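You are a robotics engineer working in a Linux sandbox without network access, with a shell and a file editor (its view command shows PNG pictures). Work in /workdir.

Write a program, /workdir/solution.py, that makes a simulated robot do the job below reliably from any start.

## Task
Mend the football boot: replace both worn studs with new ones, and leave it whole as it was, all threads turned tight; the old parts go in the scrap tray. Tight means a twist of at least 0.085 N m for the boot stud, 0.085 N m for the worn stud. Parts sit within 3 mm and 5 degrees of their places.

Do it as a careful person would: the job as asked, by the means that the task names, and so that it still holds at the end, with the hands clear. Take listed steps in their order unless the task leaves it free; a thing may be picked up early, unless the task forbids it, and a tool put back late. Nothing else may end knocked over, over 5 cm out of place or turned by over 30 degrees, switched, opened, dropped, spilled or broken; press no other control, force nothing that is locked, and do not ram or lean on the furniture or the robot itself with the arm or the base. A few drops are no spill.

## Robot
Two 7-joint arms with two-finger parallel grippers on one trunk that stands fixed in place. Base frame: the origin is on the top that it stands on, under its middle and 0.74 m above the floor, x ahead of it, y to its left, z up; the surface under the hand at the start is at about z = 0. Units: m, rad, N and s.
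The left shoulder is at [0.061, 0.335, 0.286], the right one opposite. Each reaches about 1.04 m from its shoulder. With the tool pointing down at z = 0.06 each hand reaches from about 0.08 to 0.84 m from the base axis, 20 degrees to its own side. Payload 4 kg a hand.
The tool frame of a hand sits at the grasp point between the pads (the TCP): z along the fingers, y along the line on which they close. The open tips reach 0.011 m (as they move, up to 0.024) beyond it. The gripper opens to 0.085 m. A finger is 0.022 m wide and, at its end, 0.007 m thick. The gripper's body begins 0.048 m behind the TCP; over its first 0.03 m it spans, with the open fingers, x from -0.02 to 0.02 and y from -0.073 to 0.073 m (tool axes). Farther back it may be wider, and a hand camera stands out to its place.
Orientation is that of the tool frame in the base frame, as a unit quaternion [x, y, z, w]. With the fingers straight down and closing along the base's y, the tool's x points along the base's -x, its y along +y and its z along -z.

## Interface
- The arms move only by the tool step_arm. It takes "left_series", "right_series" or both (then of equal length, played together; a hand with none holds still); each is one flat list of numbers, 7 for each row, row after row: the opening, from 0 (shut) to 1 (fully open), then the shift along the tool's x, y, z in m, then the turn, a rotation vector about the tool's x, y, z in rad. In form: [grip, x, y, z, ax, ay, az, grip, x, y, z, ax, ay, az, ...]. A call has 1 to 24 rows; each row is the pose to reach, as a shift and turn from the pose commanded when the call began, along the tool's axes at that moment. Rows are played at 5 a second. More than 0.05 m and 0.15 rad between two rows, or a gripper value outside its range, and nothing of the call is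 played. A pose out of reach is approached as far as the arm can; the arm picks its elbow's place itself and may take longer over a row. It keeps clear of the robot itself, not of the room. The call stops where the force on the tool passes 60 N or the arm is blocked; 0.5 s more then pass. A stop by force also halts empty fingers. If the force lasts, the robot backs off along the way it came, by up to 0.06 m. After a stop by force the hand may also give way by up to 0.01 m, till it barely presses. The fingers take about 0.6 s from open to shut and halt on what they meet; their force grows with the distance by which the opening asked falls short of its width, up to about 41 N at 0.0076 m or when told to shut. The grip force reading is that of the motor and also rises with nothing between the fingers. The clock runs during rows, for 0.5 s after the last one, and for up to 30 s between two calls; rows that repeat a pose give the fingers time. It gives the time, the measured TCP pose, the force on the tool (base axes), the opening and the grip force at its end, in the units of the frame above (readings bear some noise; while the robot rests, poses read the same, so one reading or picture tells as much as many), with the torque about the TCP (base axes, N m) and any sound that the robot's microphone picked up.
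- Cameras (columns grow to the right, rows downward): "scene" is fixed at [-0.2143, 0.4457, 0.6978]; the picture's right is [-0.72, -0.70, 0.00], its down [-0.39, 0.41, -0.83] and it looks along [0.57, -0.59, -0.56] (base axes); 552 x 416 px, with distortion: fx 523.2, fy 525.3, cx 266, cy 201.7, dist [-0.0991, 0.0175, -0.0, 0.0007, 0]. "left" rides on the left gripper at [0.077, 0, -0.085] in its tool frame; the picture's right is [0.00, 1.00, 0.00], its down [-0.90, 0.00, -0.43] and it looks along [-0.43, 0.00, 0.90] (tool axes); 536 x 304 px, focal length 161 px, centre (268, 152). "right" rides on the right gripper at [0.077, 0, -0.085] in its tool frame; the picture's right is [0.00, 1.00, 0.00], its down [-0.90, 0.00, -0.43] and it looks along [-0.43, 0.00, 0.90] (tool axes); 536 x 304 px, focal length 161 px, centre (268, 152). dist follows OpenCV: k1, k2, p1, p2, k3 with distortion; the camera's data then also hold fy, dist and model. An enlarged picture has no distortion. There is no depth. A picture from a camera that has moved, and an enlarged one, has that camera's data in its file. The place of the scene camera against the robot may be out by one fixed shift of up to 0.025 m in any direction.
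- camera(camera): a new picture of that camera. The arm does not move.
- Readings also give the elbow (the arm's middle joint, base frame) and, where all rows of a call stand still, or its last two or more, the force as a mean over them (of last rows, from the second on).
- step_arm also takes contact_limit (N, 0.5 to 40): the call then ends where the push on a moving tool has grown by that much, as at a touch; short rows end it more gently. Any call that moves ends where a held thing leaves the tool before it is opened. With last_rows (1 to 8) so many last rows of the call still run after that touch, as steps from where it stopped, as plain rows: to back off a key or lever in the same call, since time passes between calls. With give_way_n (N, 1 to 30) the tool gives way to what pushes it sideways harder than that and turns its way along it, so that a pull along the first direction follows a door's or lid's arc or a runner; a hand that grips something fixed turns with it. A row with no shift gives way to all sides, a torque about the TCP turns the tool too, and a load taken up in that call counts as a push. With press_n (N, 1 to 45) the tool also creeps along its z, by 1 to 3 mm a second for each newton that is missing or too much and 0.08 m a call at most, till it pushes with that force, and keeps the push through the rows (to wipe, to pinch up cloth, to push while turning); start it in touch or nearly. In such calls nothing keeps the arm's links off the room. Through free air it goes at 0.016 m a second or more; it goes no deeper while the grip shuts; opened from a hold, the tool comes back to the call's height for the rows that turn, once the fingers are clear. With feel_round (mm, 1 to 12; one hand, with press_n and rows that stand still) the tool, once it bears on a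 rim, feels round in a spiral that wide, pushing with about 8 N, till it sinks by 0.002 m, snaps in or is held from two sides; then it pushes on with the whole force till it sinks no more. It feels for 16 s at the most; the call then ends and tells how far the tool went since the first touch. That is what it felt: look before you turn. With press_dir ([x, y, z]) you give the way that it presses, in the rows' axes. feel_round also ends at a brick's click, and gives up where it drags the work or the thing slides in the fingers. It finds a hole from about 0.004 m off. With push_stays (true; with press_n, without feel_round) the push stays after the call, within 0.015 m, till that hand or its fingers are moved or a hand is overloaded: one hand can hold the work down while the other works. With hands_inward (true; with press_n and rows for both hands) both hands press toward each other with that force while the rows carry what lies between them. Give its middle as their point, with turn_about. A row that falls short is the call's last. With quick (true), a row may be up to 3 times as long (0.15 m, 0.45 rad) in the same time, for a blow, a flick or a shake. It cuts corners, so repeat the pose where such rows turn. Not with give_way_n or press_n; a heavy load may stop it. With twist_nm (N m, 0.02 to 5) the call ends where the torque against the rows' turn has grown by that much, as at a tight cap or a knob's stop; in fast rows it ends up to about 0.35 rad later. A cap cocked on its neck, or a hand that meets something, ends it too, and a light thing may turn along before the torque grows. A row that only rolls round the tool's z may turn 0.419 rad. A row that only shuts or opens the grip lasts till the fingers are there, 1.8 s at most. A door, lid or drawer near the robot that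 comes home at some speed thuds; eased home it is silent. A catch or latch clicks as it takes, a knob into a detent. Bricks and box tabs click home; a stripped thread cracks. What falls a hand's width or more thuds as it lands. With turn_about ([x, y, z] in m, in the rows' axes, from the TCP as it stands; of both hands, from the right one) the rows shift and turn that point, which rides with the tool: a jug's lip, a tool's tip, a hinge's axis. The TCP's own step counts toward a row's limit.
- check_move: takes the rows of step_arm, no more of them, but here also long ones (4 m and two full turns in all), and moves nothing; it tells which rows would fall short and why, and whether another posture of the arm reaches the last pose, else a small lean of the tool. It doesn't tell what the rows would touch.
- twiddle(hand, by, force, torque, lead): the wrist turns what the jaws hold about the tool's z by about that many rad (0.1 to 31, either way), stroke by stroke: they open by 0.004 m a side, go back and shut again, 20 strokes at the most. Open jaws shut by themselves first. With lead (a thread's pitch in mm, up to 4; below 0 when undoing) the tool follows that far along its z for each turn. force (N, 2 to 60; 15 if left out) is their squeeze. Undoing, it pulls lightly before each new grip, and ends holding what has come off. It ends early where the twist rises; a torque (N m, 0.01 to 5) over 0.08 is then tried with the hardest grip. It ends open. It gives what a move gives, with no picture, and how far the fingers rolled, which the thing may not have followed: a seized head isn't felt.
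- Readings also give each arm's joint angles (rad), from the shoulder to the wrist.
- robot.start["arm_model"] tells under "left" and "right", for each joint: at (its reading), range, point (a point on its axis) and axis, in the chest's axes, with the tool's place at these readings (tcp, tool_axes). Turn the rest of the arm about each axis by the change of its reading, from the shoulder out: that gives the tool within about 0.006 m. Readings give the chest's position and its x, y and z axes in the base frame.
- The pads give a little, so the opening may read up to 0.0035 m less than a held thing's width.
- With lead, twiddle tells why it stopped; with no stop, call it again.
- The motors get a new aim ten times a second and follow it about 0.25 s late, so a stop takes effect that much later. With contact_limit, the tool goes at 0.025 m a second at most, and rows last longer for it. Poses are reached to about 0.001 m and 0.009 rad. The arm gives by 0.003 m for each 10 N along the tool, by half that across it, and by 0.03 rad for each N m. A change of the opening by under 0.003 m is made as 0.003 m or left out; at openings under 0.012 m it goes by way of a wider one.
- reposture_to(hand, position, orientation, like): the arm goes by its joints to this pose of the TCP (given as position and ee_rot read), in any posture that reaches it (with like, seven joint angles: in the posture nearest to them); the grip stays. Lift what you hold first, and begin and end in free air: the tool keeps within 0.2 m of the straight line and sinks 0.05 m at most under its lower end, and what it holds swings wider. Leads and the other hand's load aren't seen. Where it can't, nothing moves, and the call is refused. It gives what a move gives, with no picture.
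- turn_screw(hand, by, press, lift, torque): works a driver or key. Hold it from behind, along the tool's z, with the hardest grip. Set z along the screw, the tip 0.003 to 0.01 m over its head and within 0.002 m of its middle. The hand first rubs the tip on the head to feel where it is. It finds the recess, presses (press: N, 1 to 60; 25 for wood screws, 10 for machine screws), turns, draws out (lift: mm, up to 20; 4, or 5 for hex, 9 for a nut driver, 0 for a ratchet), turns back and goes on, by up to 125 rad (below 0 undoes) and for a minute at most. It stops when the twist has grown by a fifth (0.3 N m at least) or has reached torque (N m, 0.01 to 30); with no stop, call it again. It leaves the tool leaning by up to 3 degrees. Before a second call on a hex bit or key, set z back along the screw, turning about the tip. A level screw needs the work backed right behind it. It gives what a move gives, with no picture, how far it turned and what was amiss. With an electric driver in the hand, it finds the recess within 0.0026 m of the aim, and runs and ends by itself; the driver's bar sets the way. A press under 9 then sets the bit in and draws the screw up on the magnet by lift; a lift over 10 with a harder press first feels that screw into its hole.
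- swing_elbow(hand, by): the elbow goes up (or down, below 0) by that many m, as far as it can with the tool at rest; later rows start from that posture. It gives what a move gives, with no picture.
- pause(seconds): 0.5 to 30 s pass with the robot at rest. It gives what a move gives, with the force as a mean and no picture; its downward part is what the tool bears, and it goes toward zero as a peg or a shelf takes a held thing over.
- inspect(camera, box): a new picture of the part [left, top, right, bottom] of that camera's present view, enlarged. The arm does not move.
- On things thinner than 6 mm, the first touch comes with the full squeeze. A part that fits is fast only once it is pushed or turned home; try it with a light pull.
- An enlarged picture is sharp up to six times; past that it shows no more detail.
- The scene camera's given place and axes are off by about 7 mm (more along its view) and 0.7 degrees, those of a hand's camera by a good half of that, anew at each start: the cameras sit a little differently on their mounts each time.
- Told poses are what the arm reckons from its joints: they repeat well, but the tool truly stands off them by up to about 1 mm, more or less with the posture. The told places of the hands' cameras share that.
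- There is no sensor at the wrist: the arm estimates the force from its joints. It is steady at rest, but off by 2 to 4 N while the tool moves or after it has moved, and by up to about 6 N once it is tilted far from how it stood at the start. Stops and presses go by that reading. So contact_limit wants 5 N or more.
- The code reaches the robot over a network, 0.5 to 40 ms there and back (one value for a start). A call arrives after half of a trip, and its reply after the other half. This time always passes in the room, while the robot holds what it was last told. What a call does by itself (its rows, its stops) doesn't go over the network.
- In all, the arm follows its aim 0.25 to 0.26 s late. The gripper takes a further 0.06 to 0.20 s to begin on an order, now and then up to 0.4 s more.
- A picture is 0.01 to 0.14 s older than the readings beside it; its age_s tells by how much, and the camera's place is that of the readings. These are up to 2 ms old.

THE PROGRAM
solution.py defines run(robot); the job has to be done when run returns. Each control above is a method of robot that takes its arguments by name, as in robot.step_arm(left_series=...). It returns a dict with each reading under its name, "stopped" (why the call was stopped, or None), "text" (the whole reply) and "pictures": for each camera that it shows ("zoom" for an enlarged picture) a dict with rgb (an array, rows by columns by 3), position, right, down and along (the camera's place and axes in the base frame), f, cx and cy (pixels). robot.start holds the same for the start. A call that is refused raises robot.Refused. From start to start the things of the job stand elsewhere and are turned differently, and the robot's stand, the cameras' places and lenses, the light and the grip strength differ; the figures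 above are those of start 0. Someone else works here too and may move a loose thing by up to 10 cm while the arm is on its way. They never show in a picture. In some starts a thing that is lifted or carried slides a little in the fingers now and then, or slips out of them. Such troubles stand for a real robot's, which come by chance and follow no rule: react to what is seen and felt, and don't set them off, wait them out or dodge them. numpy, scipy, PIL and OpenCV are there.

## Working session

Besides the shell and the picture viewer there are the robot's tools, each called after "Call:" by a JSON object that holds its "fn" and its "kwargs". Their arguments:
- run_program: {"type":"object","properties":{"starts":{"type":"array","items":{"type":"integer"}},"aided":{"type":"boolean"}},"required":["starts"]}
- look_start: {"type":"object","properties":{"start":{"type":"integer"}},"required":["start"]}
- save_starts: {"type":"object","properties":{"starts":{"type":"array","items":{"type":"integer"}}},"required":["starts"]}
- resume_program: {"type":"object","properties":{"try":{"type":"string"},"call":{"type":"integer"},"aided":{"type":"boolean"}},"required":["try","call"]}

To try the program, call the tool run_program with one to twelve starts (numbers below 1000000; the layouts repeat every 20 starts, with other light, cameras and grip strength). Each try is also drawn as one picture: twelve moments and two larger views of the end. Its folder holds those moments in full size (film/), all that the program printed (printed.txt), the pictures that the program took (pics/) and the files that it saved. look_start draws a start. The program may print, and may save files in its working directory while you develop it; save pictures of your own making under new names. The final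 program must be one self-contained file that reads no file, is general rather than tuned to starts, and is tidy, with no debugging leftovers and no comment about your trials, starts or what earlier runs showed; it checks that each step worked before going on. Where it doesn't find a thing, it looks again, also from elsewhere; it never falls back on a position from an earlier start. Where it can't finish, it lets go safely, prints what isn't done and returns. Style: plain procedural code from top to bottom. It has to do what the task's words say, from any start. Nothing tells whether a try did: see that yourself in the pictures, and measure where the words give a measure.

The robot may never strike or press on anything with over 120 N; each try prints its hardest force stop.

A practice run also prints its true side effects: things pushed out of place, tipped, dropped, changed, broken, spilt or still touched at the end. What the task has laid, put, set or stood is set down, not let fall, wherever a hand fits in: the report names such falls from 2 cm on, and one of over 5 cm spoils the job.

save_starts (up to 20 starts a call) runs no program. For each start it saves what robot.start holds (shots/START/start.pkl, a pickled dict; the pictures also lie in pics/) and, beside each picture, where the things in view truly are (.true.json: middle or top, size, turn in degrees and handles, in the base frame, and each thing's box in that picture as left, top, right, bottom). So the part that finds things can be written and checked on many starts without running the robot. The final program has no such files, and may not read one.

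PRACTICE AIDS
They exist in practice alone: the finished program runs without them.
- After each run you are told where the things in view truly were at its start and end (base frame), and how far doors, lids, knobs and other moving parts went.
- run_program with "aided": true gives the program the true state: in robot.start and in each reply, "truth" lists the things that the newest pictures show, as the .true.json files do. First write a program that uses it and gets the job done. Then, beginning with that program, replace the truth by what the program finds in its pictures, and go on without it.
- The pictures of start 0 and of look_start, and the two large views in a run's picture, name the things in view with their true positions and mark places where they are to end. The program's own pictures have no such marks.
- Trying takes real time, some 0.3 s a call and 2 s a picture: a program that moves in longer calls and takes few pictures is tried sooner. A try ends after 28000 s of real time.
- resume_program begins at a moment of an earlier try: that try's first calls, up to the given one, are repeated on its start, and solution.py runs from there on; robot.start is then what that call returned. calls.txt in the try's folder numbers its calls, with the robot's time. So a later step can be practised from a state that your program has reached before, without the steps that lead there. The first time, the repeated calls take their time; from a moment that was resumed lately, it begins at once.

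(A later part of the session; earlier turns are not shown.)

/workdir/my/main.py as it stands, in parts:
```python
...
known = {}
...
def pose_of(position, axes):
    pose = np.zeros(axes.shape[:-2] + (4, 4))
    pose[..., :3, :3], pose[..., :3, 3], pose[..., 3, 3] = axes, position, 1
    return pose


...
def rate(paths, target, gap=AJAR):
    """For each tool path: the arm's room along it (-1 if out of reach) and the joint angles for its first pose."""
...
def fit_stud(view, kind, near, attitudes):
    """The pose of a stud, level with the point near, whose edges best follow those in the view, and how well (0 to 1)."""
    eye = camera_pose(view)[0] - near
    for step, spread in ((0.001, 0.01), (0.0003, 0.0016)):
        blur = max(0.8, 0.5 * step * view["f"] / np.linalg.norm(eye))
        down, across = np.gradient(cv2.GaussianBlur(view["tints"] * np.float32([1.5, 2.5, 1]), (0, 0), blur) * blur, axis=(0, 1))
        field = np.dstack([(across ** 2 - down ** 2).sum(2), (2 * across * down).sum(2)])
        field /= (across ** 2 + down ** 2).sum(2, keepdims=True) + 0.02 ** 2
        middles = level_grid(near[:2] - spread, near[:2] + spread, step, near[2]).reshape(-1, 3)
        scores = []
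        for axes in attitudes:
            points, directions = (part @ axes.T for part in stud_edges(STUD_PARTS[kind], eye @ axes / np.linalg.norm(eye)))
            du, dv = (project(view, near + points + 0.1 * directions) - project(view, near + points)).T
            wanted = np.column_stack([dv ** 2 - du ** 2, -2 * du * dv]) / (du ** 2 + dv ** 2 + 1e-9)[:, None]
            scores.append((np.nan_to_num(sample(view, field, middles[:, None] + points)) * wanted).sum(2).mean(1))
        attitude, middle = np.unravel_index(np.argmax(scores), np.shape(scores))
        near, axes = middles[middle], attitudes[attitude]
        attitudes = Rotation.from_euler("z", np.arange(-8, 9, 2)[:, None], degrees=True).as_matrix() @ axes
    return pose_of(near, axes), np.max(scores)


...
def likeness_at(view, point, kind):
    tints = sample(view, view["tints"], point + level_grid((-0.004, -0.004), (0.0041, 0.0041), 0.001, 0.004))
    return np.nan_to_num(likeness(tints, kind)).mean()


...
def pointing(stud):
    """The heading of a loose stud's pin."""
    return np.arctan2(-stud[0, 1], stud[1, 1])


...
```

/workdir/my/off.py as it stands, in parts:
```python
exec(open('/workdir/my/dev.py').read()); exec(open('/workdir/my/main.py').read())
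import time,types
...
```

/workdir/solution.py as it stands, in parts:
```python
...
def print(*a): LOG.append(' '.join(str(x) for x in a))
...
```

```bash
cd /workdir; python - <<'E'
s=open('my/main.py').read()
a='''        attitude, middle = np.unravel_index(np.argmax(scores), np.shape(scores))
'''
b='''        attitude, middle = np.unravel_index(np.argmax(scores - 0.1 * abs(attitudes[:, 2, 2:])), np.shape(scores))
'''
assert a in s; s=s.replace(a,b)
s=s.replace("return pose_of(near, axes), np.max(scores)","return pose_of(near, axes), scores[attitude][middle]")
open('my/main.py','w').write(s)
E
cat > my/tail.py <<'E'


# ================================================================ dev
import time as _time, pickle as _pickle, traceback as _tb, os as _os
np.set_printoptions(precision=4, suppress=True, linewidth=200)
_D = {"n": 0, "t": 0, "truth": [], "depth": 0}
def _log(*a):
    with open("log.txt", "a") as f:
        print("%3d %4.0f" % (_D["n"], _D["t"]), " " * _D["depth"], *a, file=f)
def _short(x):
    if isinstance(x, np.ndarray) and x.shape == (4, 4):
        return "P(%s h%.0f l%.0f)" % (" ".join("%.1f" % v for v in x[:3, 3] * 1000), np.degrees(pointing(x)), np.degrees(np.arcsin(np.clip(-x[2, 2], -1, 1))))
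    if isinstance(x, np.ndarray) and x.size <= 7:
        return "[" + " ".join("%.4f" % v for v in x.ravel()) + "]"
    if isinstance(x, (tuple, list)) and len(x) < 3:
        return "(" + ",".join(_short(v) for v in x) + ")"
    if isinstance(x, (float, np.floating)):
        return "%.3f" % x
    if isinstance(x, (str, bool, int, np.integer, np.bool_)) or x is None:
        return str(x)
    return "."
class _Proxy:
    def __init__(self, robot):
        self._r, self.start, self.Refused = robot, robot.start, robot.Refused
    def __getattr__(self, name):
        def call(**kw):
            try:
                r = getattr(self._r, name)(**kw)
            except self.Refused as e:
                _D["n"] += 1; _log("REFUSED", name, str(e)[:200]); raise
            _D["n"] += 1
            if r.get("truth"): _D["truth"] = r["truth"]
            if "right_position" in r:
                _D["t"] = r["time"]
                _log("-", name[:6], " ".join("%.1f" % (v * 1000) for v in r["right_position"]), "g%.1f" % (r["right_finger_gap"] * 1000), "F", r["right_force"],
                     r.get("fingers rolled", ""), (r["stopped"] or "")[:110], *[f"{k}={v}" for k, v in r.items() if "sound" in k or "heard" in k])
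            if r.get("pictures") and _os.environ.get("KEEP", "1"):
                _pickle.dump((r["pictures"], known["reading"], known["mount"], r.get("truth")), open("p%03d.pkl" % _D["n"], "wb"))
            return r
        return call
def _truth_near(p):
    T = _D["truth"]; T = T["things"] if isinstance(T, dict) else T
    c = [t for t in T if "centre" in t and "stud" in t["name"] and np.linalg.norm(np.array(t["centre"]) - p) < 0.02]
    return " ".join("TRUE %s %s y%s t%s" % (t["name"][:4], t["centre"], t.get("yaw"), t.get("tilt")) for t in c)
def _wrap(name, enter=True):
    f = globals()[name]
    def g(*a, **k):
        if enter:
            _log(">", name, *map(_short, a))
            _pickle.dump({k_: v for k_, v in known.items() if k_ != "robot"}, open("k%03d_%s.pkl" % (_D["n"], name), "wb"))
        _D["depth"] += 1; t0 = _time.time()
        try:
            r = f(*a, **k)
        finally:
            _D["depth"] -= 1
        extra = ""
        if name == "fit_stud": extra = _truth_near(r[0][:3, 3]) + " like %.2f %.2f" % tuple(likeness_at(a[0], r[0][:3, 3], q) for q in ("new", "worn"))
        if name == "go_to_best" and r is not None: extra = "of %d room %.0f tool %s q %s" % (len(a[0]), rate(a[0][r:r + 1], a[1])[0][0] * 1000, _short(a[0][r, -1]), np.round(known["reading"]["right_joint angles"], 1))
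        if name == "survey": extra = " ".join("%s %s" % (n, _short(p)) for n, p in known["places"].items()) + " mount " + _short(known["mount"]) + " loose " + " ".join(_short(s) for v in known["loose"].values() for s in v)
        _log("<", name, *([] if enter else map(_short, a[1:3])), "=", _short(r), extra)
        return r
    globals()[name] = g
for _n in ("survey", "take", "lay_in_the_open", "fetch", "grip_on", "unscrew", "scrap", "discard", "start_thread", "tighten", "renew"): _wrap(_n)
for _n in ("fit_stud", "go_to_best"): _wrap(_n, False)
_run = run
def run(robot):
    _pickle.dump(robot.start, open("start.pkl", "wb"))
    try:
        _run(_Proxy(robot))
    except Exception:
        _log(_tb.format_exc()); raise
E
cat > my/mk.sh <<'E'
#!/bin/bash
cd /workdir; cat my/main.py my/tail.py "$@" > solution.py; python -m py_compile solution.py && echo built
E
chmod +x my/mk.sh; my/mk.sh
```

```text
built
```

Call:
{"fn": "run_program", "kwargs": {"starts": [10], "aided": true}}

```text
start 10: the program ran to its end; ended at 2589 s after 1067 calls; force stops 0; side effects: none; picture: runs/015_start10/film.png
truly, at the start (base frame, m): boot stud middle [0.426, -0.077, 0.008], turned 119.0 degrees; boot stud middle [0.322, 0.154, 0.13], turned 180.0 degrees; boot stud middle [0.274, 0.022, 0.13], turned 180.0 degrees; boot stud middle [0.407, 0.11, 0.008], turned -84.0 degrees; boot stud middle [0.273, -0.031, 0.13], turned 180.0 degrees; boot stud middle [0.331, -0.031, 0.13], turned 180.0 degrees; worn stud middle [0.283, 0.154, 0.127], turned 180.0 degrees; worn stud middle [0.335, 0.022, 0.127], turned 180.0 degrees; scrap tin top [0.186, 0.162, 0.004], turned -95.0 degrees; stud chart middle [0.634, 0.002, 0.133], turned -89.0 degrees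; stud holder middle [0.285, -0.165, 0.011], turned -90.0 degrees; scrap tray middle [0.186, 0.162, 0.014], turned -95.0 degrees
truly, at the end (base frame, m): boot stud middle [0.335, 0.022, 0.13], turned 85.0 degrees; boot stud middle [0.322, 0.154, 0.13], turned 180.0 degrees; boot stud middle [0.274, 0.022, 0.13], turned 180.0 degrees; boot stud middle [0.283, 0.154, 0.134], turned -74.0 degrees; boot stud middle [0.273, -0.031, 0.13], turned 180.0 degrees; boot stud middle [0.331, -0.031, 0.13], turned 180.0 degrees; worn stud middle [0.184, 0.117, 0.013], turned 119.0 degrees; worn stud middle [0.189, 0.145, 0.012], turned -56.0 degrees; scrap tin top [0.194, 0.165, 0.004], turned -97.0 degrees; stud chart middle [0.634, 0.002, 0.133], turned -89.0 degrees; stud holder middle [0.285, -0.165, 0.011], turned -90.0 degrees
Not done: no loose new stud can be found and taken
```

```bash
cd /workdir; grep -v " - step_a\| - repost" runs/015_start10/log.txt | cut -c1-230 | head -120
```

```text
  2    4  > survey .
  3    7   < go_to_best None = 0 of 1 room 48 tool P(230.0 -80.0 340.0 h-0 l85) q [ 1.  -0.1 -0.   1.8  0.1  1.3  2.1]
  5   12   < go_to_best None = 0 of 1 room 45 tool P(250.0 100.0 340.0 h-80 l82) q [1.2 0.5 0.  1.1 0.1 1.6 0.6]
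  7   17   < go_to_best None = 0 of 1 room 45 tool P(370.0 -60.0 340.0 h-180 l80) q [ 0.6  0.3 -0.   1.4 -0.1  1.6 -0.6]
  9   20   < go_to_best None = 0 of 1 room 45 tool P(280.0 -270.0 340.0 h100 l85) q [ 0.2 -0.2  0.   1.9 -0.1  1.4 -1.5]
 10   20  < survey = . boot [0.3000 0.0480 0.0000] tray [0.1820 0.1580 1.5184] holder [0.2840 -0.1660 1.5708] chart [0.6300 0.0040 1.5970] mount [0.0000 -0.0024 -0.0045 -0.0027] loose 
 10   20  > discard [0.3330 0.0200 0.1280]
 10   20   > grip_on [0.3330 0.0200 0.1280] worn 0.128
 12   30    < go_to_best [0.3330 0.0200 0.1280] = 19 of 24 room 25 tool P(333.0 20.0 149.5 h105 l90) q [ 0.9  0.4  0.   1.7  0.   1.  -2.2]
 13   30    < fit_stud worn [0.3330 0.0200 0.1280] = (P(334.6 21.5 128.0 h32 l-90),0.707) TRUE worn [0.335, 0.022, 0.127] y180.0 t0 like 0.02 0.96
 16   34   < grip_on = True 
 16   34   > unscrew 30
 17  103    - twiddl 334.5 20.8 152.0 g25.5 F [-2.0, 0.2, -1.1] -14.853 
 18  170    - twiddl 334.8 21.7 154.6 g24.7 F [0.1, 0.5, 0.7] -13.09 
 19  204    - twiddl 334.8 21.7 160.1 g16.1 F [-0.3, 0.7, 0.1] -6.283 it has come off its thread and is still held
 20  208   < unscrew = True 
 20  208   > scrap
 23  214    < go_to_best [0.1808 0.1360 0.0140] . = 32 of 432 room 19 tool P(181.0 136.1 34.1 h60 l90) q [ 1.3  0.6 -0.1  1.6  0.   0.9  2.8]
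 31  228    < fit_stud worn [0.1800 0.1360 0.0120] = (P(180.9 134.6 12.0 h-30 l90),0.691) TRUE worn [0.181, 0.136, 0.013] y-60.0 t0 like 0.03 0.99
 32  228    < fit_stud worn [0.1820 0.2060 0.0120] = (P(182.5 211.5 12.0 h162 l-0),0.419)  like 0.95 0.05
 33  228    < fit_stud worn [0.1980 0.0700 0.0080] = (P(192.6 60.7 8.0 h2 l12),0.242)  like 0.14 0.49
 34  228    < fit_stud worn [0.2500 0.2060 0.0080] = (P(259.2 206.5 8.0 h138 l-0),0.489)  like 0.41 0.43
 34  228   < scrap = None 
 34  228  < discard = True 
 34  228  > discard [0.2810 0.1520 0.1280]
 34  228   > grip_on [0.2810 0.1520 0.1280] worn 0.128
 36  234    < go_to_best [0.2810 0.1520 0.1280] = 13 of 24 room 17 tool P(281.0 152.0 149.5 h15 l90) q [ 1.1  0.6  0.   1.4 -0.   1.2  2.3]
 37  234    < fit_stud worn [0.2810 0.1520 0.1280] = (P(282.2 152.2 128.0 h32 l-90),0.637) TRUE worn [0.283, 0.154, 0.127] y180.0 t0 like 0.02 0.94
 40  238   < grip_on = True 
 40  238   > unscrew 30
 41  308    - twiddl 283.0 154.6 153.3 g25.5 F [-2.1, -0.4, -3.0] -13.788 
 42  376    - twiddl 283.1 152.8 154.9 g24.7 F [-0.4, 0.5, -0.3] -12.566 
 43  411    - twiddl 283.0 152.5 161.9 g16.1 F [-0.7, 0.9, -0.7] -6.283 it has come off its thread and is still held
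 44  414   < unscrew = True 
 44  414   > scrap
 47  420    < go_to_best [0.1808 0.1360 0.0140] . = 32 of 432 room 19 tool P(180.6 135.6 35.0 h60 l90) q [ 1.3  0.6 -0.1  1.6  0.1  0.9  2.8]
 54  432    < fit_stud worn [0.1780 0.1120 0.0120] = (P(177.9 111.9 12.0 h150 l90),0.770) TRUE worn [0.178, 0.113, 0.013] y122.0 t180 like 0.18 0.68
 55  432    < fit_stud worn [0.1840 0.2060 0.0120] = (P(183.2 211.3 12.0 h162 l-0),0.416)  like 0.95 0.05
 56  432    < fit_stud worn [0.1980 0.0700 0.0080] = (P(192.6 61.3 8.0 h2 l12),0.254)  like 0.15 0.48
 56  432   < scrap = None 
 56  432  < discard = True 
 56  432  > renew [0.3346 0.0215 0.1280]
 56  432   > fetch new .
 56  432    > survey . new 0.025
 58  438     < go_to_best None = 0 of 1 room 133 tool P(230.0 -80.0 340.0 h-0 l85) q [ 1.1 -0.1  0.   1.8  0.1  1.3  2.1]
 60  438     < fit_stud new [0.2520 0.0460 0.0240] = (P(247.3 45.6 24.0 h76 l-52),0.431)  like 0.96 0.05
 61  438     < fit_stud new [0.4240 -0.0780 0.0080] = (P(420.9 -79.4 8.0 h-152 l-0),0.553) TRUE boot [0.426, -0.077, 0.008] y119.0 t90 like 0.79 0.05
 62  438     < fit_stud new [0.2520 0.1680 0.0240] = (P(246.9 168.3 24.0 h128 l-52),0.445)  like 0.95 0.06
 63  438     < fit_stud new [0.5120 0.1300 0.0080] = (P(517.9 119.6 8.0 h34 l-0),0.366)  like 0.78 0.12
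 64  438     < fit_stud new [0.5160 -0.2980 0.0080] = (P(520.2 -302.1 8.0 h60 l-0),0.340)  like 0.92 0.06
 65  446     < go_to_best None = 0 of 1 room 121 tool P(250.0 100.0 340.0 h-80 l82) q [ 1.2  0.5 -0.   1.1  0.1  1.7  0.5]
 67  446     < fit_stud new [0.4040 0.1080 0.0080] = (P(407.2 110.2 8.0 h4 l-0),0.451) TRUE boot [0.407, 0.11, 0.008] y-84.0 t90 like 0.89 0.09
 68  446     < fit_stud new [0.2540 0.0840 0.0240] = (P(252.2 91.9 24.0 h-92 l-0),0.295)  like 0.99 0.03
 69  446     < fit_stud new [0.2400 0.1240 0.0080] = (P(238.2 115.9 8.0 h-88 l-0),0.325)  like 0.47 0.02
 70  446     < fit_stud new [0.5120 -0.1840 0.0080] = (P(506.6 -186.4 8.0 h-64 l-0),0.387)  like 0.93 0.07
 71  453     < go_to_best None = 0 of 1 room 179 tool P(370.0 -60.0 340.0 h-180 l80) q [ 0.6  0.3 -0.   1.4 -0.1  1.6 -0.6]
 73  453     < fit_stud new [0.3480 0.0480 0.0240] = (P(340.9 56.2 24.0 h108 l-0),0.316)  like 0.84 0.13
 74  453     < fit_stud new [0.3460 0.1720 0.0240] = (P(349.9 171.5 24.0 h54 l-52),0.463)  like 0.95 0.07
 75  453     < fit_stud new [0.3460 0.1360 0.0240] = (P(347.9 129.5 24.0 h100 l-0),0.267)  like 0.99 0.05
 76  458     < go_to_best None = 0 of 1 room 122 tool P(280.0 -270.0 340.0 h100 l85) q [ 0.2 -0.2  0.   1.9 -0.1  1.4 -1.5]
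 78  458     < fit_stud new [0.5440 0.3160 0.0080] = (P(544.2 323.6 8.0 h-100 l-0),0.301)  like 0.86 0.13
 79  458     < fit_stud new [0.5160 0.4400 0.0080] = (P(506.5 439.2 8.0 h-142 l-0),0.360)  like 0.99 0.03
 80  458     < fit_stud new [0.5200 0.1560 0.0080] = (P(521.9 153.6 8.0 h48 l-0),0.485)  like 0.72 0.17
 80  458    < survey = . boot [0.3000 0.0480 0.0000] tray [0.1820 0.1580 1.5184] holder [0.2840 -0.1660 1.5708] chart [0.6300 0.0040 1.5970] mount [0.0000 -0.0024 -0.0045 -0.0027] loose P(247.3 45.6 24.0 h76 l-52) P(420.9 -79.4 8.
 80  458    > take P(420.9 -79.4 8.0 h-152 l-0) new
 82  470     < go_to_best [0.4209 -0.0794 0.0080] . = 787 of 1513 room 34 tool P(420.9 -79.4 26.0 h-152 l90) q [ 0.6  0.5 -0.   1.8  0.   0.8 -0.1]
 83  470     < fit_stud new [0.4209 -0.0794 0.0080] = (P(421.5 -78.5 8.0 h-150 l-0),0.648) TRUE boot [0.426, -0.077, 0.008] y119.0 t90 like 0.95 0.05
 90  485    < take = True 
 90  485    > lay_in_the_open
 91  493     < go_to_best [0.1200 -0.4200 0.0080] . = 375 of 531 room 30 tool P(420.0 -89.7 26.0 h105 l90) q [ 0.6  0.5  0.   1.8 -0.   0.8 -1.9]
 96  507    < lay_in_the_open = [0.4200 -0.0900 0.0080] 
 97  507    < fit_stud new [0.4200 -0.0900 0.0080] = (P(419.9 -92.1 8.0 h106 l-0),0.550) TRUE boot [0.421, -0.094, 0.008] y14.0 t90 like 0.95 0.05
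 97  507    > take P(419.9 -92.1 8.0 h106 l-0) new
 99  523     < go_to_best [0.4199 -0.0921 0.0080] . = 0 of 1513 room 16 tool P(424.4 -107.8 22.7 h-74 l30) q [-0.3  1.  -0.   1.7 -0.9  1.3  2.8]
100  523     < fit_stud new [0.4199 -0.0921 0.0080] = (P(418.4 -90.9 8.0 h106 l-0),0.613) TRUE boot [0.421, -0.094, 0.008] y14.0 t90 like 0.88 0.07
107  538    < take = True 
107  538   < fetch = True 
107  538   > start_thread [0.3346 0.0215 0.1280]
110  546    < go_to_best [0.3346 0.0215 0.1320] = 17 of 36 room 19 tool P(327.4 33.8 148.5 h-60 l60) q [ 1.3  0.4 -0.   1.9  0.7  0.9  1.2]
117  560   < start_thread = True 
117  560   > grip_on [0.3346 0.0215 0.1280] new 0.132
119  563    < go_to_best [0.3346 0.0215 0.1320] = 5 of 24 room 27 tool P(334.6 21.5 153.5 h-105 l90) q [ 0.9  0.4 -0.   1.7  0.   1.   0.4]
120  563    < fit_stud new [0.3346 0.0215 0.1320] = (P(333.1 21.0 132.0 h6 l-90),0.578) TRUE boot [0.335, 0.022, 0.134] y37.0 t0 like 0.88 0.07
123  567   < grip_on = True 
123  567   > tighten
124  632    - twiddl 334.3 21.8 151.3 g26.8 F [0.7, 2.1, -2.5] 16.755 
125  708    - twiddl 334.6 21.7 149.3 g24.7 F [1.0, -0.6, -0.1] 13.247 the twist at the wrist rose to the torque asked for
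126  719    - twiddl 334.5 21.6 149.2 g24.7 F [-3.6, -1.2, -1.1] 0.035 the twist at the wrist rose to the torque asked for
126  719   < tighten = True 
127  720  < renew = None 
127  720  > renew [0.2822 0.1522 0.1280]
127  720   > fetch new .
127  720    > survey . new 0.025
129  730     < go_to_best None = 0 of 1 room 133 tool P(230.0 -80.0 340.0 h-0 l85) q [ 1.  -0.  -0.1  1.8  0.1  1.3  2.1]
131  730     < fit_stud new [0.2520 0.0460 0.0240] = (P(246.9 45.2 24.0 h72 l-52),0.405)  like 0.96 0.04
132  730     < fit_stud new [0.2520 0.1700 0.0240] = (P(246.6 168.2 24.0 h128 l-52),0.446)  like 0.94 0.07
133  730     < fit_stud new [0.5140 -0.2980 0.0080] = (P(519.2 -288.5 8.0 h-38 l-0),0.365)  like 0.78 0.11
134  730     < fit_stud new [0.5120 0.1280 0.0080] = (P(516.4 116.7 8.0 h38 l-0),0.364)  like 0.80 0.10
135  730     < fit_stud new [0.2540 0.0720 0.0240] = (P(244.9 61.3 24.0 h172 l-0),0.259)  like 0.99 0.05
136  738     < go_to_best None = 0 of 1 room 121 tool P(250.0 100.0 340.0 h-80 l82) q [ 1.2  0.5 -0.   1.1  0.1  1.6  0.5]
138  738     < fit_stud new [0.4040 0.1080 0.0080] = (P(406.9 109.6 8.0 h6 l-0),0.474) TRUE boot [0.407, 0.11, 0.008] y-84.0 t90 like 0.89 0.08
139  738     < fit_stud new [0.1740 0.1100 0.0120] = (P(174.9 111.2 12.0 h-30 l90),0.768) TRUE worn [0.178, 0.113, 0.013] y122.0 t180 like 0.24 0.73
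140  738     < fit_stud new [0.2540 0.0860 0.0240] = (P(252.6 85.5 24.0 h-88 l-0),0.290)  like 0.98 0.03
141  738     < fit_stud new [0.5060 -0.1820 0.0080] = (P(501.6 -186.4 8.0 h-72 l-0),0.378)  like 0.93 0.07
142  738     < fit_stud new [0.2400 0.1240 0.0080] = (P(238.2 115.2 8.0 h-86 l-0),0.327)  like 0.48 0.02
143  746     < go_to_best None = 0 of 1 room 179 tool P(370.0 -60.0 340.0 h-180 l80) q [ 0.6  0.3  0.   1.3 -0.1  1.6 -0.6]
145  746     < fit_stud new [0.3480 0.0480 0.0240] = (P(340.8 50.9 24.0 h94 l12),0.336)  like 0.91 0.09
146  746     < fit_stud new [0.3480 0.1720 0.0240] = (P(347.2 173.2 24.0 h102 l-52),0.459)  like 0.95 0.07
147  746     < fit_stud new [0.3460 0.1340 0.0240] = (P(347.9 129.5 24.0 h100 l-0),0.258)  like 0.99 0.05
148  746     < fit_stud new [0.3460 0.0740 0.0240] = (P(335.6 81.9 24.0 h104 l-0),0.234)  like 0.93 0.09
149  752     < go_to_best None = 0 of 1 room 122 tool P(280.0 -270.0 340.0 h100 l85) q [ 0.2 -0.2  0.   1.9 -0.1  1.4 -1.5]
151  752     < fit_stud new [0.5420 0.3060 0.0080] = (P(540.9 313.9 8.0 h-110 l-0),0.354)  like 0.86 0.13
152  752     < fit_stud new [0.5120 0.4260 0.0080] = (P(502.9 424.5 8.0 h-142 l-0),0.377)  like 0.99 0.03
153  752     < fit_stud new [0.5140 0.3040 0.0080] = (P(520.2 305.8 8.0 h68 l-0),0.210)  like 0.94 0.08
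154  752     < fit_stud new [0.5140 0.3240 0.0080] = (P(523.9 317.8 8.0 h92 l-0),0.222)  like 0.93 0.09
154  752    < survey = . boot [0.3000 0.0480 0.0000] tray [0.1820 0.1580 1.5184] holder [0.2840 -0.1640 1.5708] chart [0.6300 0.0040 1.5970] mount [0.0000 -0.0024 -0.0045 -0.0027] loose P(246.9 45.2 24.0 h72 l-52) P(246.6 168.2 24
154  752    > take P(406.9 109.6 8.0 h6 l-0) new
157  764     < go_to_best [0.4069 0.1096 0.0080] . = 28 of 1513 room 18 tool P(408.1 109.7 26.9 h-174 l85) q [ 0.8  0.8 -0.   1.2 -0.   1.2 -0.7]
158  764     < fit_stud new [0.4069 0.1096 0.0080] = (P(408.1 109.1 8.0 h6 l-0),0.615) TRUE boot [0.407, 0.11, 0.008] y-84.0 t90 like 0.79 0.07
165  780    < take = True 
```

View /workdir/runs/015_start10/film.png

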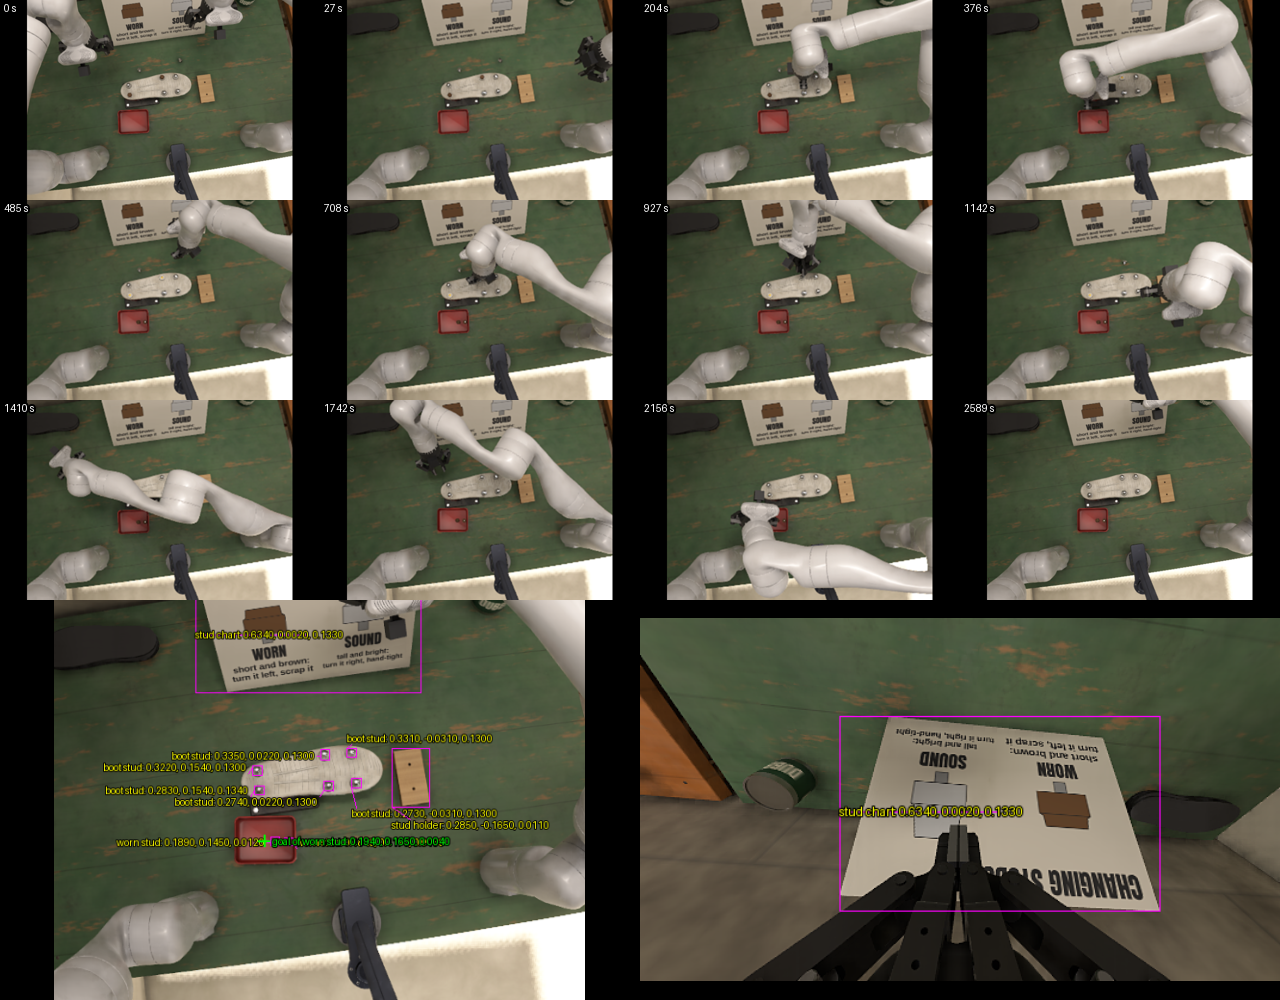

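```bash
cd /workdir; awk '$1>=158 && $1<=260' runs/015_start10/log.txt | grep -v "repost" | grep -v "fit_stud.*)  like" | cut -c1-200 | head -90
```

```text
158  764     < fit_stud new [0.4069 0.1096 0.0080] = (P(408.1 109.1 8.0 h6 l-0),0.615) TRUE boot [0.407, 0.11, 0.008] y-84.0 t90 like 0.79 0.07
159  766     - step_a 418.7 109.6 126.9 g28.3 F [0.2, 0.2, 0.3]  
160  769     - step_a 411.0 109.1 55.9 g28.3 F [-0.8, 0.4, -1.2]  
161  772     - step_a 409.2 109.2 30.9 g28.3 F [-1.0, -1.2, -1.2]  
162  773     - step_a 409.4 109.7 26.8 g28.3 F [-2.0, 0.6, -0.7]  
163  775     - step_a 409.4 109.7 26.8 g18.5 F [-0.2, 0.2, -1.0]  
164  776     - step_a 409.8 108.4 34.1 g18.5 F [1.2, -0.5, -1.0]  
165  780     - step_a 418.5 110.5 127.0 g18.5 F [0.3, 0.6, -2.0]  
165  780    < take = True 
165  780    > lay_in_the_open
166  786     < go_to_best [0.1200 -0.4200 0.0080] . = 480 of 549 room 30 tool P(449.9 61.4 26.8 h-90 l85) q [ 0.8  0.8 -0.   1.3  0.1  1.1  0.7]
167  791     - step_a 450.2 61.2 35.0 g18.5 F [-1.1, 0.3, -0.9]  
168  794     - step_a 450.1 61.3 26.9 g18.5 F [0.0, 0.1, -2.2]  stopped in row 14 (right hand): the force on the tool changed by as much as was asked; the commanded pose now 
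169  796     - step_a 450.1 61.3 26.9 g27.6 F [0.1, 0.2, -2.8]  
170  796     - step_a 449.1 61.1 33.7 g27.6 F [-0.4, 0.1, -1.1]  
171  801     - step_a 449.3 71.2 126.7 g27.6 F [0.1, 1.0, -0.5]  
171  801    < lay_in_the_open = [0.4500 0.0600 0.0080] 
172  801    < fit_stud new [0.4500 0.0600 0.0080] = (P(448.9 60.3 8.0 h92 l-0),0.675) TRUE boot [0.451, 0.059, 0.008] y0.0 t90 like 0.85 0.06
172  801    > take P(448.9 60.3 8.0 h92 l-0) new
177  816     < go_to_best [0.4489 0.0603 0.0080] . = 0 of 1513 room 16 tool P(449.5 44.0 22.7 h-88 l30) q [ 0.   0.9 -0.   2.   1.7 -1.  -0.2]
178  816     < fit_stud new [0.4489 0.0603 0.0080] = (P(449.5 61.5 8.0 h90 l-0),0.642) TRUE boot [0.451, 0.059, 0.008] y0.0 t90 like 0.92 0.06
179  817     - step_a 449.4 -40.5 73.0 g27.6 F [-1.1, 3.2, -0.8]  
180  821     - step_a 449.6 19.0 37.4 g27.6 F [-0.3, 1.7, -1.7]  
181  823     - step_a 449.4 44.5 27.5 g27.6 F [-1.3, 0.3, 0.3]  
182  825     - step_a 449.9 45.8 22.1 g27.6 F [0.6, 0.5, -1.3]  
183  826     - step_a 449.9 45.8 22.1 g18.5 F [0.7, 0.7, -1.2]  
184  827     - step_a 448.9 41.7 28.4 g18.5 F [-0.7, 1.6, -1.1]  
185  831     - step_a 450.3 -40.7 73.4 g18.5 F [0.7, 1.5, -1.6]  
185  831    < take = True 
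185  831   < fetch = True 
185  831   > start_thread [0.2822 0.1522 0.1280]
191  843    < go_to_best [0.2822 0.1522 0.1320] = 18 of 36 room 4 tool P(273.2 163.1 147.7 h-50 l60) q [ 1.4  0.6 -0.   1.6  0.7  1.   1.3]
192  845    - step_a 268.0 151.6 156.5 g18.5 F [-1.2, -0.6, -1.1]  
193  846    - step_a 268.0 152.8 153.1 g18.5 F [-0.1, 1.3, -2.4]  
194  849    - step_a 268.2 153.5 147.4 g18.5 F [0.2, 5.2, -1.6]  stopped in row 11 (right hand): the force on the tool changed by as much as was asked; the commanded pose now 
195  852    - step_a 273.3 164.9 147.4 g18.5 F [0.3, 0.6, 3.8]  
196  854    - step_a 273.3 164.9 147.4 g18.5 F [2.9, 3.6, -9.8]  
197  855    - step_a 271.6 163.1 147.6 g18.5 F [0.2, 0.4, -0.2]  stopped in row 4 (right hand): the force on the tool changed by as much as was asked; the commanded pose now l
198  858    - step_a 264.9 152.1 152.6 g18.5 F [2.1, 1.1, -2.0]  
199  860    - step_a 264.9 152.3 148.0 g18.5 F [-0.2, -0.8, -1.3]  stopped in row 10 (right hand): the force on the tool changed by as much as was asked; the commanded pose now 
200  863    - step_a 270.0 163.5 148.2 g18.5 F [-3.0, -1.9, 5.1]  
201  865    - step_a 270.3 163.4 152.0 g18.5 F [-2.0, -2.5, -1.5]  
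202  868    - step_a 271.5 152.3 156.3 g18.5 F [-0.8, -0.7, -2.0]  
203  869    - step_a 270.5 152.2 153.2 g18.5 F [-1.0, 1.4, -2.1]  
204  871    - step_a 270.7 152.9 148.0 g18.5 F [-0.9, -0.4, -0.1]  stopped in row 10 (right hand): the force on the tool changed by as much as was asked; the commanded pose now 
205  874    - step_a 273.9 164.4 147.5 g18.5 F [-4.6, -0.5, 2.6]  
206  876    - step_a 274.0 164.4 147.6 g18.5 F [-2.3, 2.4, -9.3]  
207  878    - step_a 271.5 161.5 147.7 g18.5 F [-0.7, -0.8, -1.9]  stopped in row 5 (right hand): the force on the tool changed by as much as was asked; the commanded pose now l
208  880    - step_a 268.0 149.6 153.2 g18.5 F [-2.3, -1.2, -1.6]  
209  883    - step_a 268.3 149.4 147.9 g18.5 F [0.8, -0.7, -2.0]  stopped in row 11 (right hand): the force on the tool changed by as much as was asked; the commanded pose now 
210  886    - step_a 272.6 160.9 148.1 g18.5 F [-1.6, -1.0, 5.7]  
211  888    - step_a 273.7 160.5 152.2 g18.5 F [-0.6, -1.1, -3.2]  
212  890    - step_a 267.3 155.3 157.2 g18.5 F [0.9, -0.6, -2.9]  
213  891    - step_a 268.4 155.2 152.0 g18.5 F [-0.4, 1.1, -1.4]  
214  893    - step_a 268.9 154.3 149.1 g18.5 F [0.0, -2.3, -1.7]  stopped in row 4 (right hand): the force on the tool changed by as much as was asked; the commanded pose now l
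215  896    - step_a 273.9 164.5 147.6 g18.5 F [-2.2, -5.6, 3.3]  
216  898    - step_a 273.9 164.4 147.7 g18.5 F [-0.9, -2.2, -12.9]  
217  899    - step_a 271.8 162.3 147.9 g18.5 F [-1.0, -0.5, -4.4]  stopped in row 4 (right hand): the force on the tool changed by as much as was asked; the commanded pose now l
218  901    - step_a 262.6 153.6 153.5 g18.5 F [-0.3, -1.8, -0.9]  
219  904    - step_a 262.3 151.6 147.7 g18.5 F [0.0, 0.6, -1.1]  stopped in row 11 (right hand): the force on the tool changed by as much as was asked; the commanded pose now 
220  907    - step_a 266.3 163.4 148.0 g18.5 F [-0.5, -2.8, 5.8]  
221  909    - step_a 266.9 163.0 152.1 g18.5 F [-0.3, -1.4, -2.6]  
222  912    - step_a 274.1 152.5 156.8 g18.5 F [-1.0, 0.6, -3.1]  
223  913    - step_a 274.0 152.3 152.9 g18.5 F [-1.3, 0.6, -1.3]  
224  916    - step_a 273.9 152.4 148.1 g18.5 F [-0.4, -1.0, -2.6]  stopped in row 11 (right hand): the force on the tool changed by as much as was asked; the commanded pose now 
225  918    - step_a 277.5 163.0 148.2 g18.5 F [-3.0, -0.8, 3.3]  
226  920    - step_a 278.9 162.7 152.4 g18.5 F [-0.2, -1.2, -2.4]  
227  922    - step_a 278.9 162.1 193.2 g18.5 F [-0.4, -1.0, -2.1]  
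227  922   < start_thread = False 
227  922   > lay_in_the_open
230  933    < go_to_best [0.1200 -0.4200 0.0080] . = 402 of 549 room 16 tool P(424.2 -15.1 22.1 h-75 l30) q [-0.1  1.  -0.1  1.8 -1.   1.1  2.8]
231  937    - step_a 423.1 -14.6 30.2 g18.5 F [1.1, 2.4, -2.4]  
232  940    - step_a 423.7 -15.6 22.5 g18.5 F [1.4, 3.0, 0.9]  stopped in row 11 (right hand): the force on the tool changed by as much as was asked; the commanded pose now 
233  942    - step_a 423.7 -15.6 22.5 g28.1 F [1.3, 3.1, 0.1]  
234  942    - step_a 424.7 -17.6 28.1 g28.1 F [1.0, 1.2, -2.2]  
235  947    - step_a 447.2 -98.9 71.8 g28.1 F [1.0, 3.1, -1.4]  
235  947   < lay_in_the_open = [0.4200 -0.0000 0.0080] 
235  947   > fetch new .
235  947    > survey . new 0.025
236  948     - step_a 447.1 -98.1 71.7 g85.3 F [1.4, 2.6, -1.2]  
239  954     < go_to_best None = 0 of 1 room 133 tool P(230.0 -80.0 340.0 h-0 l85) q [ 0.9 -0.  -0.1  1.8  0.1  1.3  2.1]
246  962     < go_to_best None = 0 of 1 room 121 tool P(250.0 100.0 340.0 h-80 l82) q [ 1.2  0.5 -0.   1.1  0.1  1.6  0.5]
248  962     < fit_stud new [0.4180 -0.0040 0.0080] = (P(417.5 0.3 8.0 h106 l-0),0.582) TRUE boot [0.42, -0.002, 0.008] y16.0 t90 like 0.81 0.03
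249  962     < fit_stud new [0.1740 0.1100 0.0120] = (P(174.9 111.2 12.0 h92 l90),0.788) TRUE worn [0.178, 0.113, 0.013] y122.0 t180 like 0.23 0.72
253  970     < go_to_best None = 0 of 1 room 179 tool P(370.0 -60.0 340.0 h-180 l80) q [ 0.6  0.3 -0.   1.4 -0.1  1.6 -0.6]
259  976     < go_to_best None = 0 of 1 room 122 tool P(280.0 -270.0 340.0 h100 l85) q [ 0.2 -0.2  0.   1.9 -0.1  1.4 -1.5]
```

```bash
cd /workdir; awk '$1>=260 && $1<=420' runs/015_start10/log.txt | grep -v "repost" | grep -v "fit_stud.*)  like" | grep -v "go_to_best None" | cut -c1-170 | awk '/start_thread/{p=1} p' | head -40; grep -m1 "stopped in row" runs/015_start10/log.txt; grep -h "commanded pose" runs/00*/printed.txt | head -2 | cut -c1-400
```

```text
279 1020   > start_thread [0.2822 0.1522 0.1280]
283 1030    < go_to_best [0.2822 0.1522 0.1320] = 21 of 36 room 15 tool P(267.9 157.3 148.3 h-20 l60) q [1.4 0.4 0.  1.9 0.7 0.6 1.7]
284 1032    - step_a 269.6 143.8 157.2 g18.5 F [0.1, 0.3, -0.7]  
285 1033    - step_a 268.9 145.0 153.2 g18.5 F [-0.5, -0.2, -0.9]  
286 1035    - step_a 269.4 145.5 146.7 g17.9 F [-0.1, 2.8, -1.4]  stopped in row 9 (right hand): the force on the tool changed by as much as was asked; the commanded pose
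287 1038    - step_a 268.2 158.8 146.6 g17.9 F [0.8, 2.1, 5.9]  
288 1040    - step_a 268.2 158.7 146.6 g17.9 F [2.6, 5.9, -6.8]  
289 1042    - step_a 267.1 155.4 146.8 g17.9 F [-0.5, 0.9, -0.7]  stopped in row 5 (right hand): the force on the tool changed by as much as was asked; the commanded pose
290 1044    - step_a 266.5 142.4 153.5 g17.9 F [-0.2, -0.1, -1.6]  
291 1047    - step_a 266.3 143.7 146.8 g17.9 F [0.5, 0.0, -0.3]  stopped in row 12 (right hand): the force on the tool changed by as much as was asked; the commanded pose
292 1050    - step_a 265.4 159.7 146.7 g16.1 F [-1.3, 5.4, 3.9]  
293 1052    - step_a 265.5 159.7 146.9 g16.1 F [0.8, 9.2, -10.0]  
294 1054    - step_a 264.7 151.4 146.9 g16.1 F [2.1, -0.7, -0.8]  stopped in row 8 (right hand): the force on the tool changed by as much as was asked; the commanded pose
295 1056    - step_a 271.5 146.3 153.8 g16.1 F [2.5, 0.1, -0.1]  
296 1059    - step_a 271.3 146.1 146.9 g16.1 F [-0.2, -0.4, -0.5]  stopped in row 12 (right hand): the force on the tool changed by as much as was asked; the commanded po
297 1061    - step_a 270.6 158.8 147.0 g16.1 F [-1.8, 0.1, 6.2]  
298 1064    - step_a 270.4 158.6 150.6 g16.1 F [0.7, 0.0, -2.6]  
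299 1066    - step_a 271.0 141.5 157.6 g16.1 F [-0.1, 0.5, -0.9]  
300 1067    - step_a 269.9 142.7 153.5 g16.1 F [-0.9, 1.0, 0.5]  
301 1070    - step_a 270.6 141.9 146.8 g16.1 F [0.4, 2.3, -1.1]  stopped in row 13 (right hand): the force on the tool changed by as much as was asked; the commanded pose
302 1073    - step_a 269.0 155.8 146.9 g16.1 F [-4.0, -2.1, 5.8]  
303 1075    - step_a 268.8 154.3 150.8 g16.1 F [-0.1, 0.8, -1.5]  
304 1078    - step_a 267.8 147.3 158.1 g16.1 F [0.0, 1.7, -4.0]  
305 1079    - step_a 267.0 147.7 152.2 g16.1 F [-0.4, 0.5, -1.7]  
306 1082    - step_a 267.9 147.0 146.9 g16.1 F [0.0, -0.5, -1.7]  stopped in row 12 (right hand): the force on the tool changed by as much as was asked; the commanded pos
307 1085    - step_a 265.4 159.8 146.4 g16.1 F [-2.2, -2.0, 4.6]  
308 1087    - step_a 265.5 159.8 146.6 g16.1 F [-1.1, 2.1, -10.9]  
309 1090    - step_a 265.1 141.5 161.2 g16.1 F [0.9, 0.1, 0.4]  
310 1090    - step_a 264.5 140.8 153.7 g16.1 F [0.1, -0.3, -1.2]  
311 1093    - step_a 264.1 141.5 146.9 g16.1 F [0.0, 0.2, -1.4]  stopped in row 12 (right hand): the force on the tool changed by as much as was asked; the commanded pose
312 1096    - step_a 262.3 155.3 147.0 g16.1 F [-0.8, -0.8, 6.7]  
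313 1098    - step_a 262.9 154.6 151.3 g16.1 F [0.8, -0.5, -1.1]  
314 1101    - step_a 274.0 147.6 157.3 g16.1 F [-0.9, -0.1, -3.8]  
315 1102    - step_a 274.1 147.4 152.3 g16.1 F [0.4, 1.1, -3.1]  
316 1104    - step_a 274.0 147.9 146.8 g16.1 F [0.0, -0.2, -1.4]  stopped in row 11 (right hand): the force on the tool changed by as much as was asked; the commanded pos
317 1107    - step_a 271.5 160.4 146.9 g16.1 F [-6.1, -4.2, 6.3]  
318 1109    - step_a 272.9 160.4 152.2 g16.1 F [0.2, -0.3, -0.5]  
319 1110    - step_a 273.0 160.5 192.0 g16.1 F [-0.8, 0.5, -2.4]  
319 1110   < start_thread = False 
319 1110   > lay_in_the_open
 26  222    - step_a 180.8 135.7 35.9 g16.1 F [-1.4, 0.1, 0.2]  stopped in row 11 (right hand): the force on the tool changed by as much as was asked; the commanded pose now 
move right [ 0.3297 -0.3308  0.0242] err mm [-0.3 -0.8  9.2] deg 0.20 gap 0.0156 0.0 F [-1.2, 0.4, 1.4] [-0.01, -0.28, 0.08] stopped in row 15 (right hand): the force on the tool changed by as much as was asked; the commanded pose now lies on the row's line, as far along as the tool got []
  > time: 10.6 | right_position: [0.3297, -0.3308, 0.0242] | right_ee_rot: [0.003, 1.0, 0.0, 0.0] | right_force: [-1.2, 0.4, 1.4] | right_torque: [-0.01, -0.28, 0.08] | right_finger_gap: 0.0156 | right_gripper_force: 0.0 | stopped in row 15 (right hand): the force on the tool changed by as much as was asked; the commanded pose now lies on the row's line, as far along as the tool got
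```

```bash
cd /workdir; awk '$1>=319' runs/015_start10/log.txt | grep -A1 "of 1513" | grep fit_stud | cut -c1-150 | awk '{$1="";$2="";$3="";$4="";print}' | head -40; awk '$1>=319' runs/015_start10/log.txt | grep "< start_thread\|< grip_on\|upright\|l-90\|< take = True" | cut -c1-170 | head
```

```text
    new [0.0194 0.1559 0.0080] = (P(21.0 147.2 8.0 h34 l12),0.089) like 0.07 0.00
    new [0.4236 -0.0028 0.0080] = (P(424.8 -2.3 8.0 h104 l12),0.596) TRUE boot [0.426, -0.005, 0.008] y12.0 t102 like 0.95 0.06
    new [0.4202 -0.0601 0.0080] = (P(419.0 -60.2 8.0 h108 l-0),0.586) TRUE boot [0.421, -0.062, 0.008] y14.0 t90 like 0.89 0.07
    new [0.0146 0.1552 0.0080] = (P(19.5 147.1 8.0 h-138 l-52),0.139) like 0.07 0.00
    new [0.4999 0.4242 0.0080] = (P(508.5 423.8 8.0 h30 l-0),0.029) like 0.11 0.01
    new [0.5025 -0.1881 0.0080] = (P(510.3 -196.1 8.0 h4 l12),0.238) like 0.06 0.66
    new [0.5170 -0.2875 0.0080] = (P(526.9 -277.7 8.0 h-78 l-52),0.205) like 0.02 0.00
    new [0.5164 0.1167 0.0080] = (P(522.6 117.2 8.0 h-48 l-52),0.264) like 0.04 0.00
    new [0.5382 0.3135 0.0080] = (P(541.1 307.7 8.0 h-178 l-52),0.176) like 0.06 0.01
    new [0.2469 0.1679 0.0240] = (P(250.3 177.4 24.0 h-72 l-0),0.263) like 0.97 0.05
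    new [0.3505 0.1712 0.0240] = (P(346.1 182.6 24.0 h-12 l12),0.249) like 0.99 0.05
    new [0.3509 0.0866 0.0240] = (P(362.0 89.0 24.0 h-148 l-52),0.242) like 0.99 0.05
    new [0.2513 0.0454 0.0240] = (P(257.2 45.4 24.0 h-100 l-52),0.499) like 0.97 0.04
    new [0.2499 0.0629 0.0240] = (P(254.5 53.8 24.0 h-68 l-52),0.421) like 0.91 0.02
    new [0.2545 0.0538 0.0240] = (P(255.1 51.3 24.0 h-68 l12),0.380) like 0.91 0.03
    new [0.4436 0.0513 0.0080] = (P(442.8 53.2 8.0 h48 l-52),0.230) like 0.07 0.65
    new [0.3166 0.4392 0.0080] = (P(319.6 443.6 8.0 h44 l-0),0.034) like 0.04 0.00
    new [0.2699 -0.3012 0.0080] = (P(279.1 -290.7 8.0 h-96 l-0),0.056) like 0.10 0.01
    new [0.1506 -0.3767 0.0080] = (P(140.5 -365.3 8.0 h42 l12),0.137) like 0.04 0.00
    new [0.2479 -0.2308 0.0080] = (P(242.8 -239.8 8.0 h-94 l-0),0.098) like 0.12 0.01
    new [0.2412 0.1542 0.0240] = (P(246.2 163.0 24.0 h-26 l-52),0.344) like 0.98 0.06
    new [0.2462 0.1630 0.0240] = (P(245.7 164.3 24.0 h-52 l-52),0.307) like 0.99 0.05
    new [0.2531 0.1783 0.0240] = (P(254.1 177.7 24.0 h-84 l-0),0.348) like 0.98 0.04
    new [0.2541 0.1777 0.0240] = (P(254.7 176.9 24.0 h-84 l-0),0.384) like 0.98 0.05
    new [0.3399 0.1742 0.0240] = (P(346.5 183.8 24.0 h-4 l12),0.277) like 0.99 0.05
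    new [0.2605 0.0552 0.0240] = (P(249.5 48.4 24.0 h168 l-0),0.275) like 0.89 0.10
    new [0.3426 0.0502 0.0240] = (P(350.1 51.1 24.0 h14 l-0),0.304) like 0.97 0.03
    new [0.5052 0.4301 0.0080] = (P(502.1 426.3 8.0 h-170 l-0),0.027) like 0.10 0.01
    new [0.5208 0.1489 0.0080] = (P(520.0 158.2 8.0 h168 l-0),0.070) like 0.07 0.00
    new [0.2496 0.1676 0.0240] = (P(253.0 178.4 24.0 h-176 l-0),0.293) like 0.93 0.03
    new [0.3469 0.1722 0.0240] = (P(347.1 181.7 24.0 h-10 l-0),0.331) like 0.99 0.04
    new [0.3471 0.1817 0.0240] = (P(346.3 182.9 24.0 h-178 l-0),0.328) like 1.00 0.04
    new [0.3400 0.0503 0.0240] = (P(348.6 56.9 24.0 h142 l-0),0.236) like 0.99 0.03
    new [0.5429 0.3129 0.0080] = (P(533.8 304.8 8.0 h-8 l-0),0.077) like 0.10 0.01
    new [0.3141 0.4404 0.0080] = (P(307.0 442.7 8.0 h-164 l-0),0.037) like 0.04 0.00
    new [0.1516 -0.3757 0.0080] = (P(140.6 -365.6 8.0 h40 l12),0.143) like 0.04 0.00
    new [0.2618 -0.0876 0.1260] = (P(261.9 -80.2 126.0 h-44 l-52),0.313) like 0.08 0.02
    new [0.2416 0.0486 0.0240] = (P(248.3 50.5 24.0 h-34 l-52),0.366) like 0.94 0.07
    new [0.2483 0.0505 0.0240] = (P(249.5 48.1 24.0 h-28 l-52),0.428) like 0.92 0.08
    new [0.3375 -0.0683 0.1260] = (P(337.7 -78.4 126.0 h-0 l12),0.194) like 0.13 0.01
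319 1110   < start_thread = False 
371 1198    < take = True 
391 1246    < take = True 
436 1341   < start_thread = False 
```

```bash
cd /workdir; cat > solution.py <<'E'
import numpy as np
def yaw(robot):
    T=robot.inspect(camera='right',box=[230,130,306,200])['truth']; T=T['things'] if isinstance(T,dict) else T
    return [(t['yaw'],t['foot_top_z'][0]) for t in T if t['name']=='boot stud' and np.hypot(t['centre'][0]-.335,t['centre'][1]-.022)<.005]
def run(robot):
    print('start',yaw(robot))
    for tq in (0.06,0.085,0.1,0.13,0.16,0.2,0.25,0.3,0.4,0.5,0.7):
        r=robot.twiddle(hand='right',by=16,force=15,lead=0.8,torque=tq)
        print(tq,r['fingers rolled'],(r['stopped'] or '')[:60],yaw(robot),[x for x in r['text'].split('\n') if 'crack' in x or 'sound' in x])
E
grep -n "^12[3-6]" runs/015_start10/calls.txt
```

```text
123:123 566.9 s step_arm
124:124 631.6 s twiddle
125:125 707.7 s twiddle
126:126 718.9 s twiddle
```

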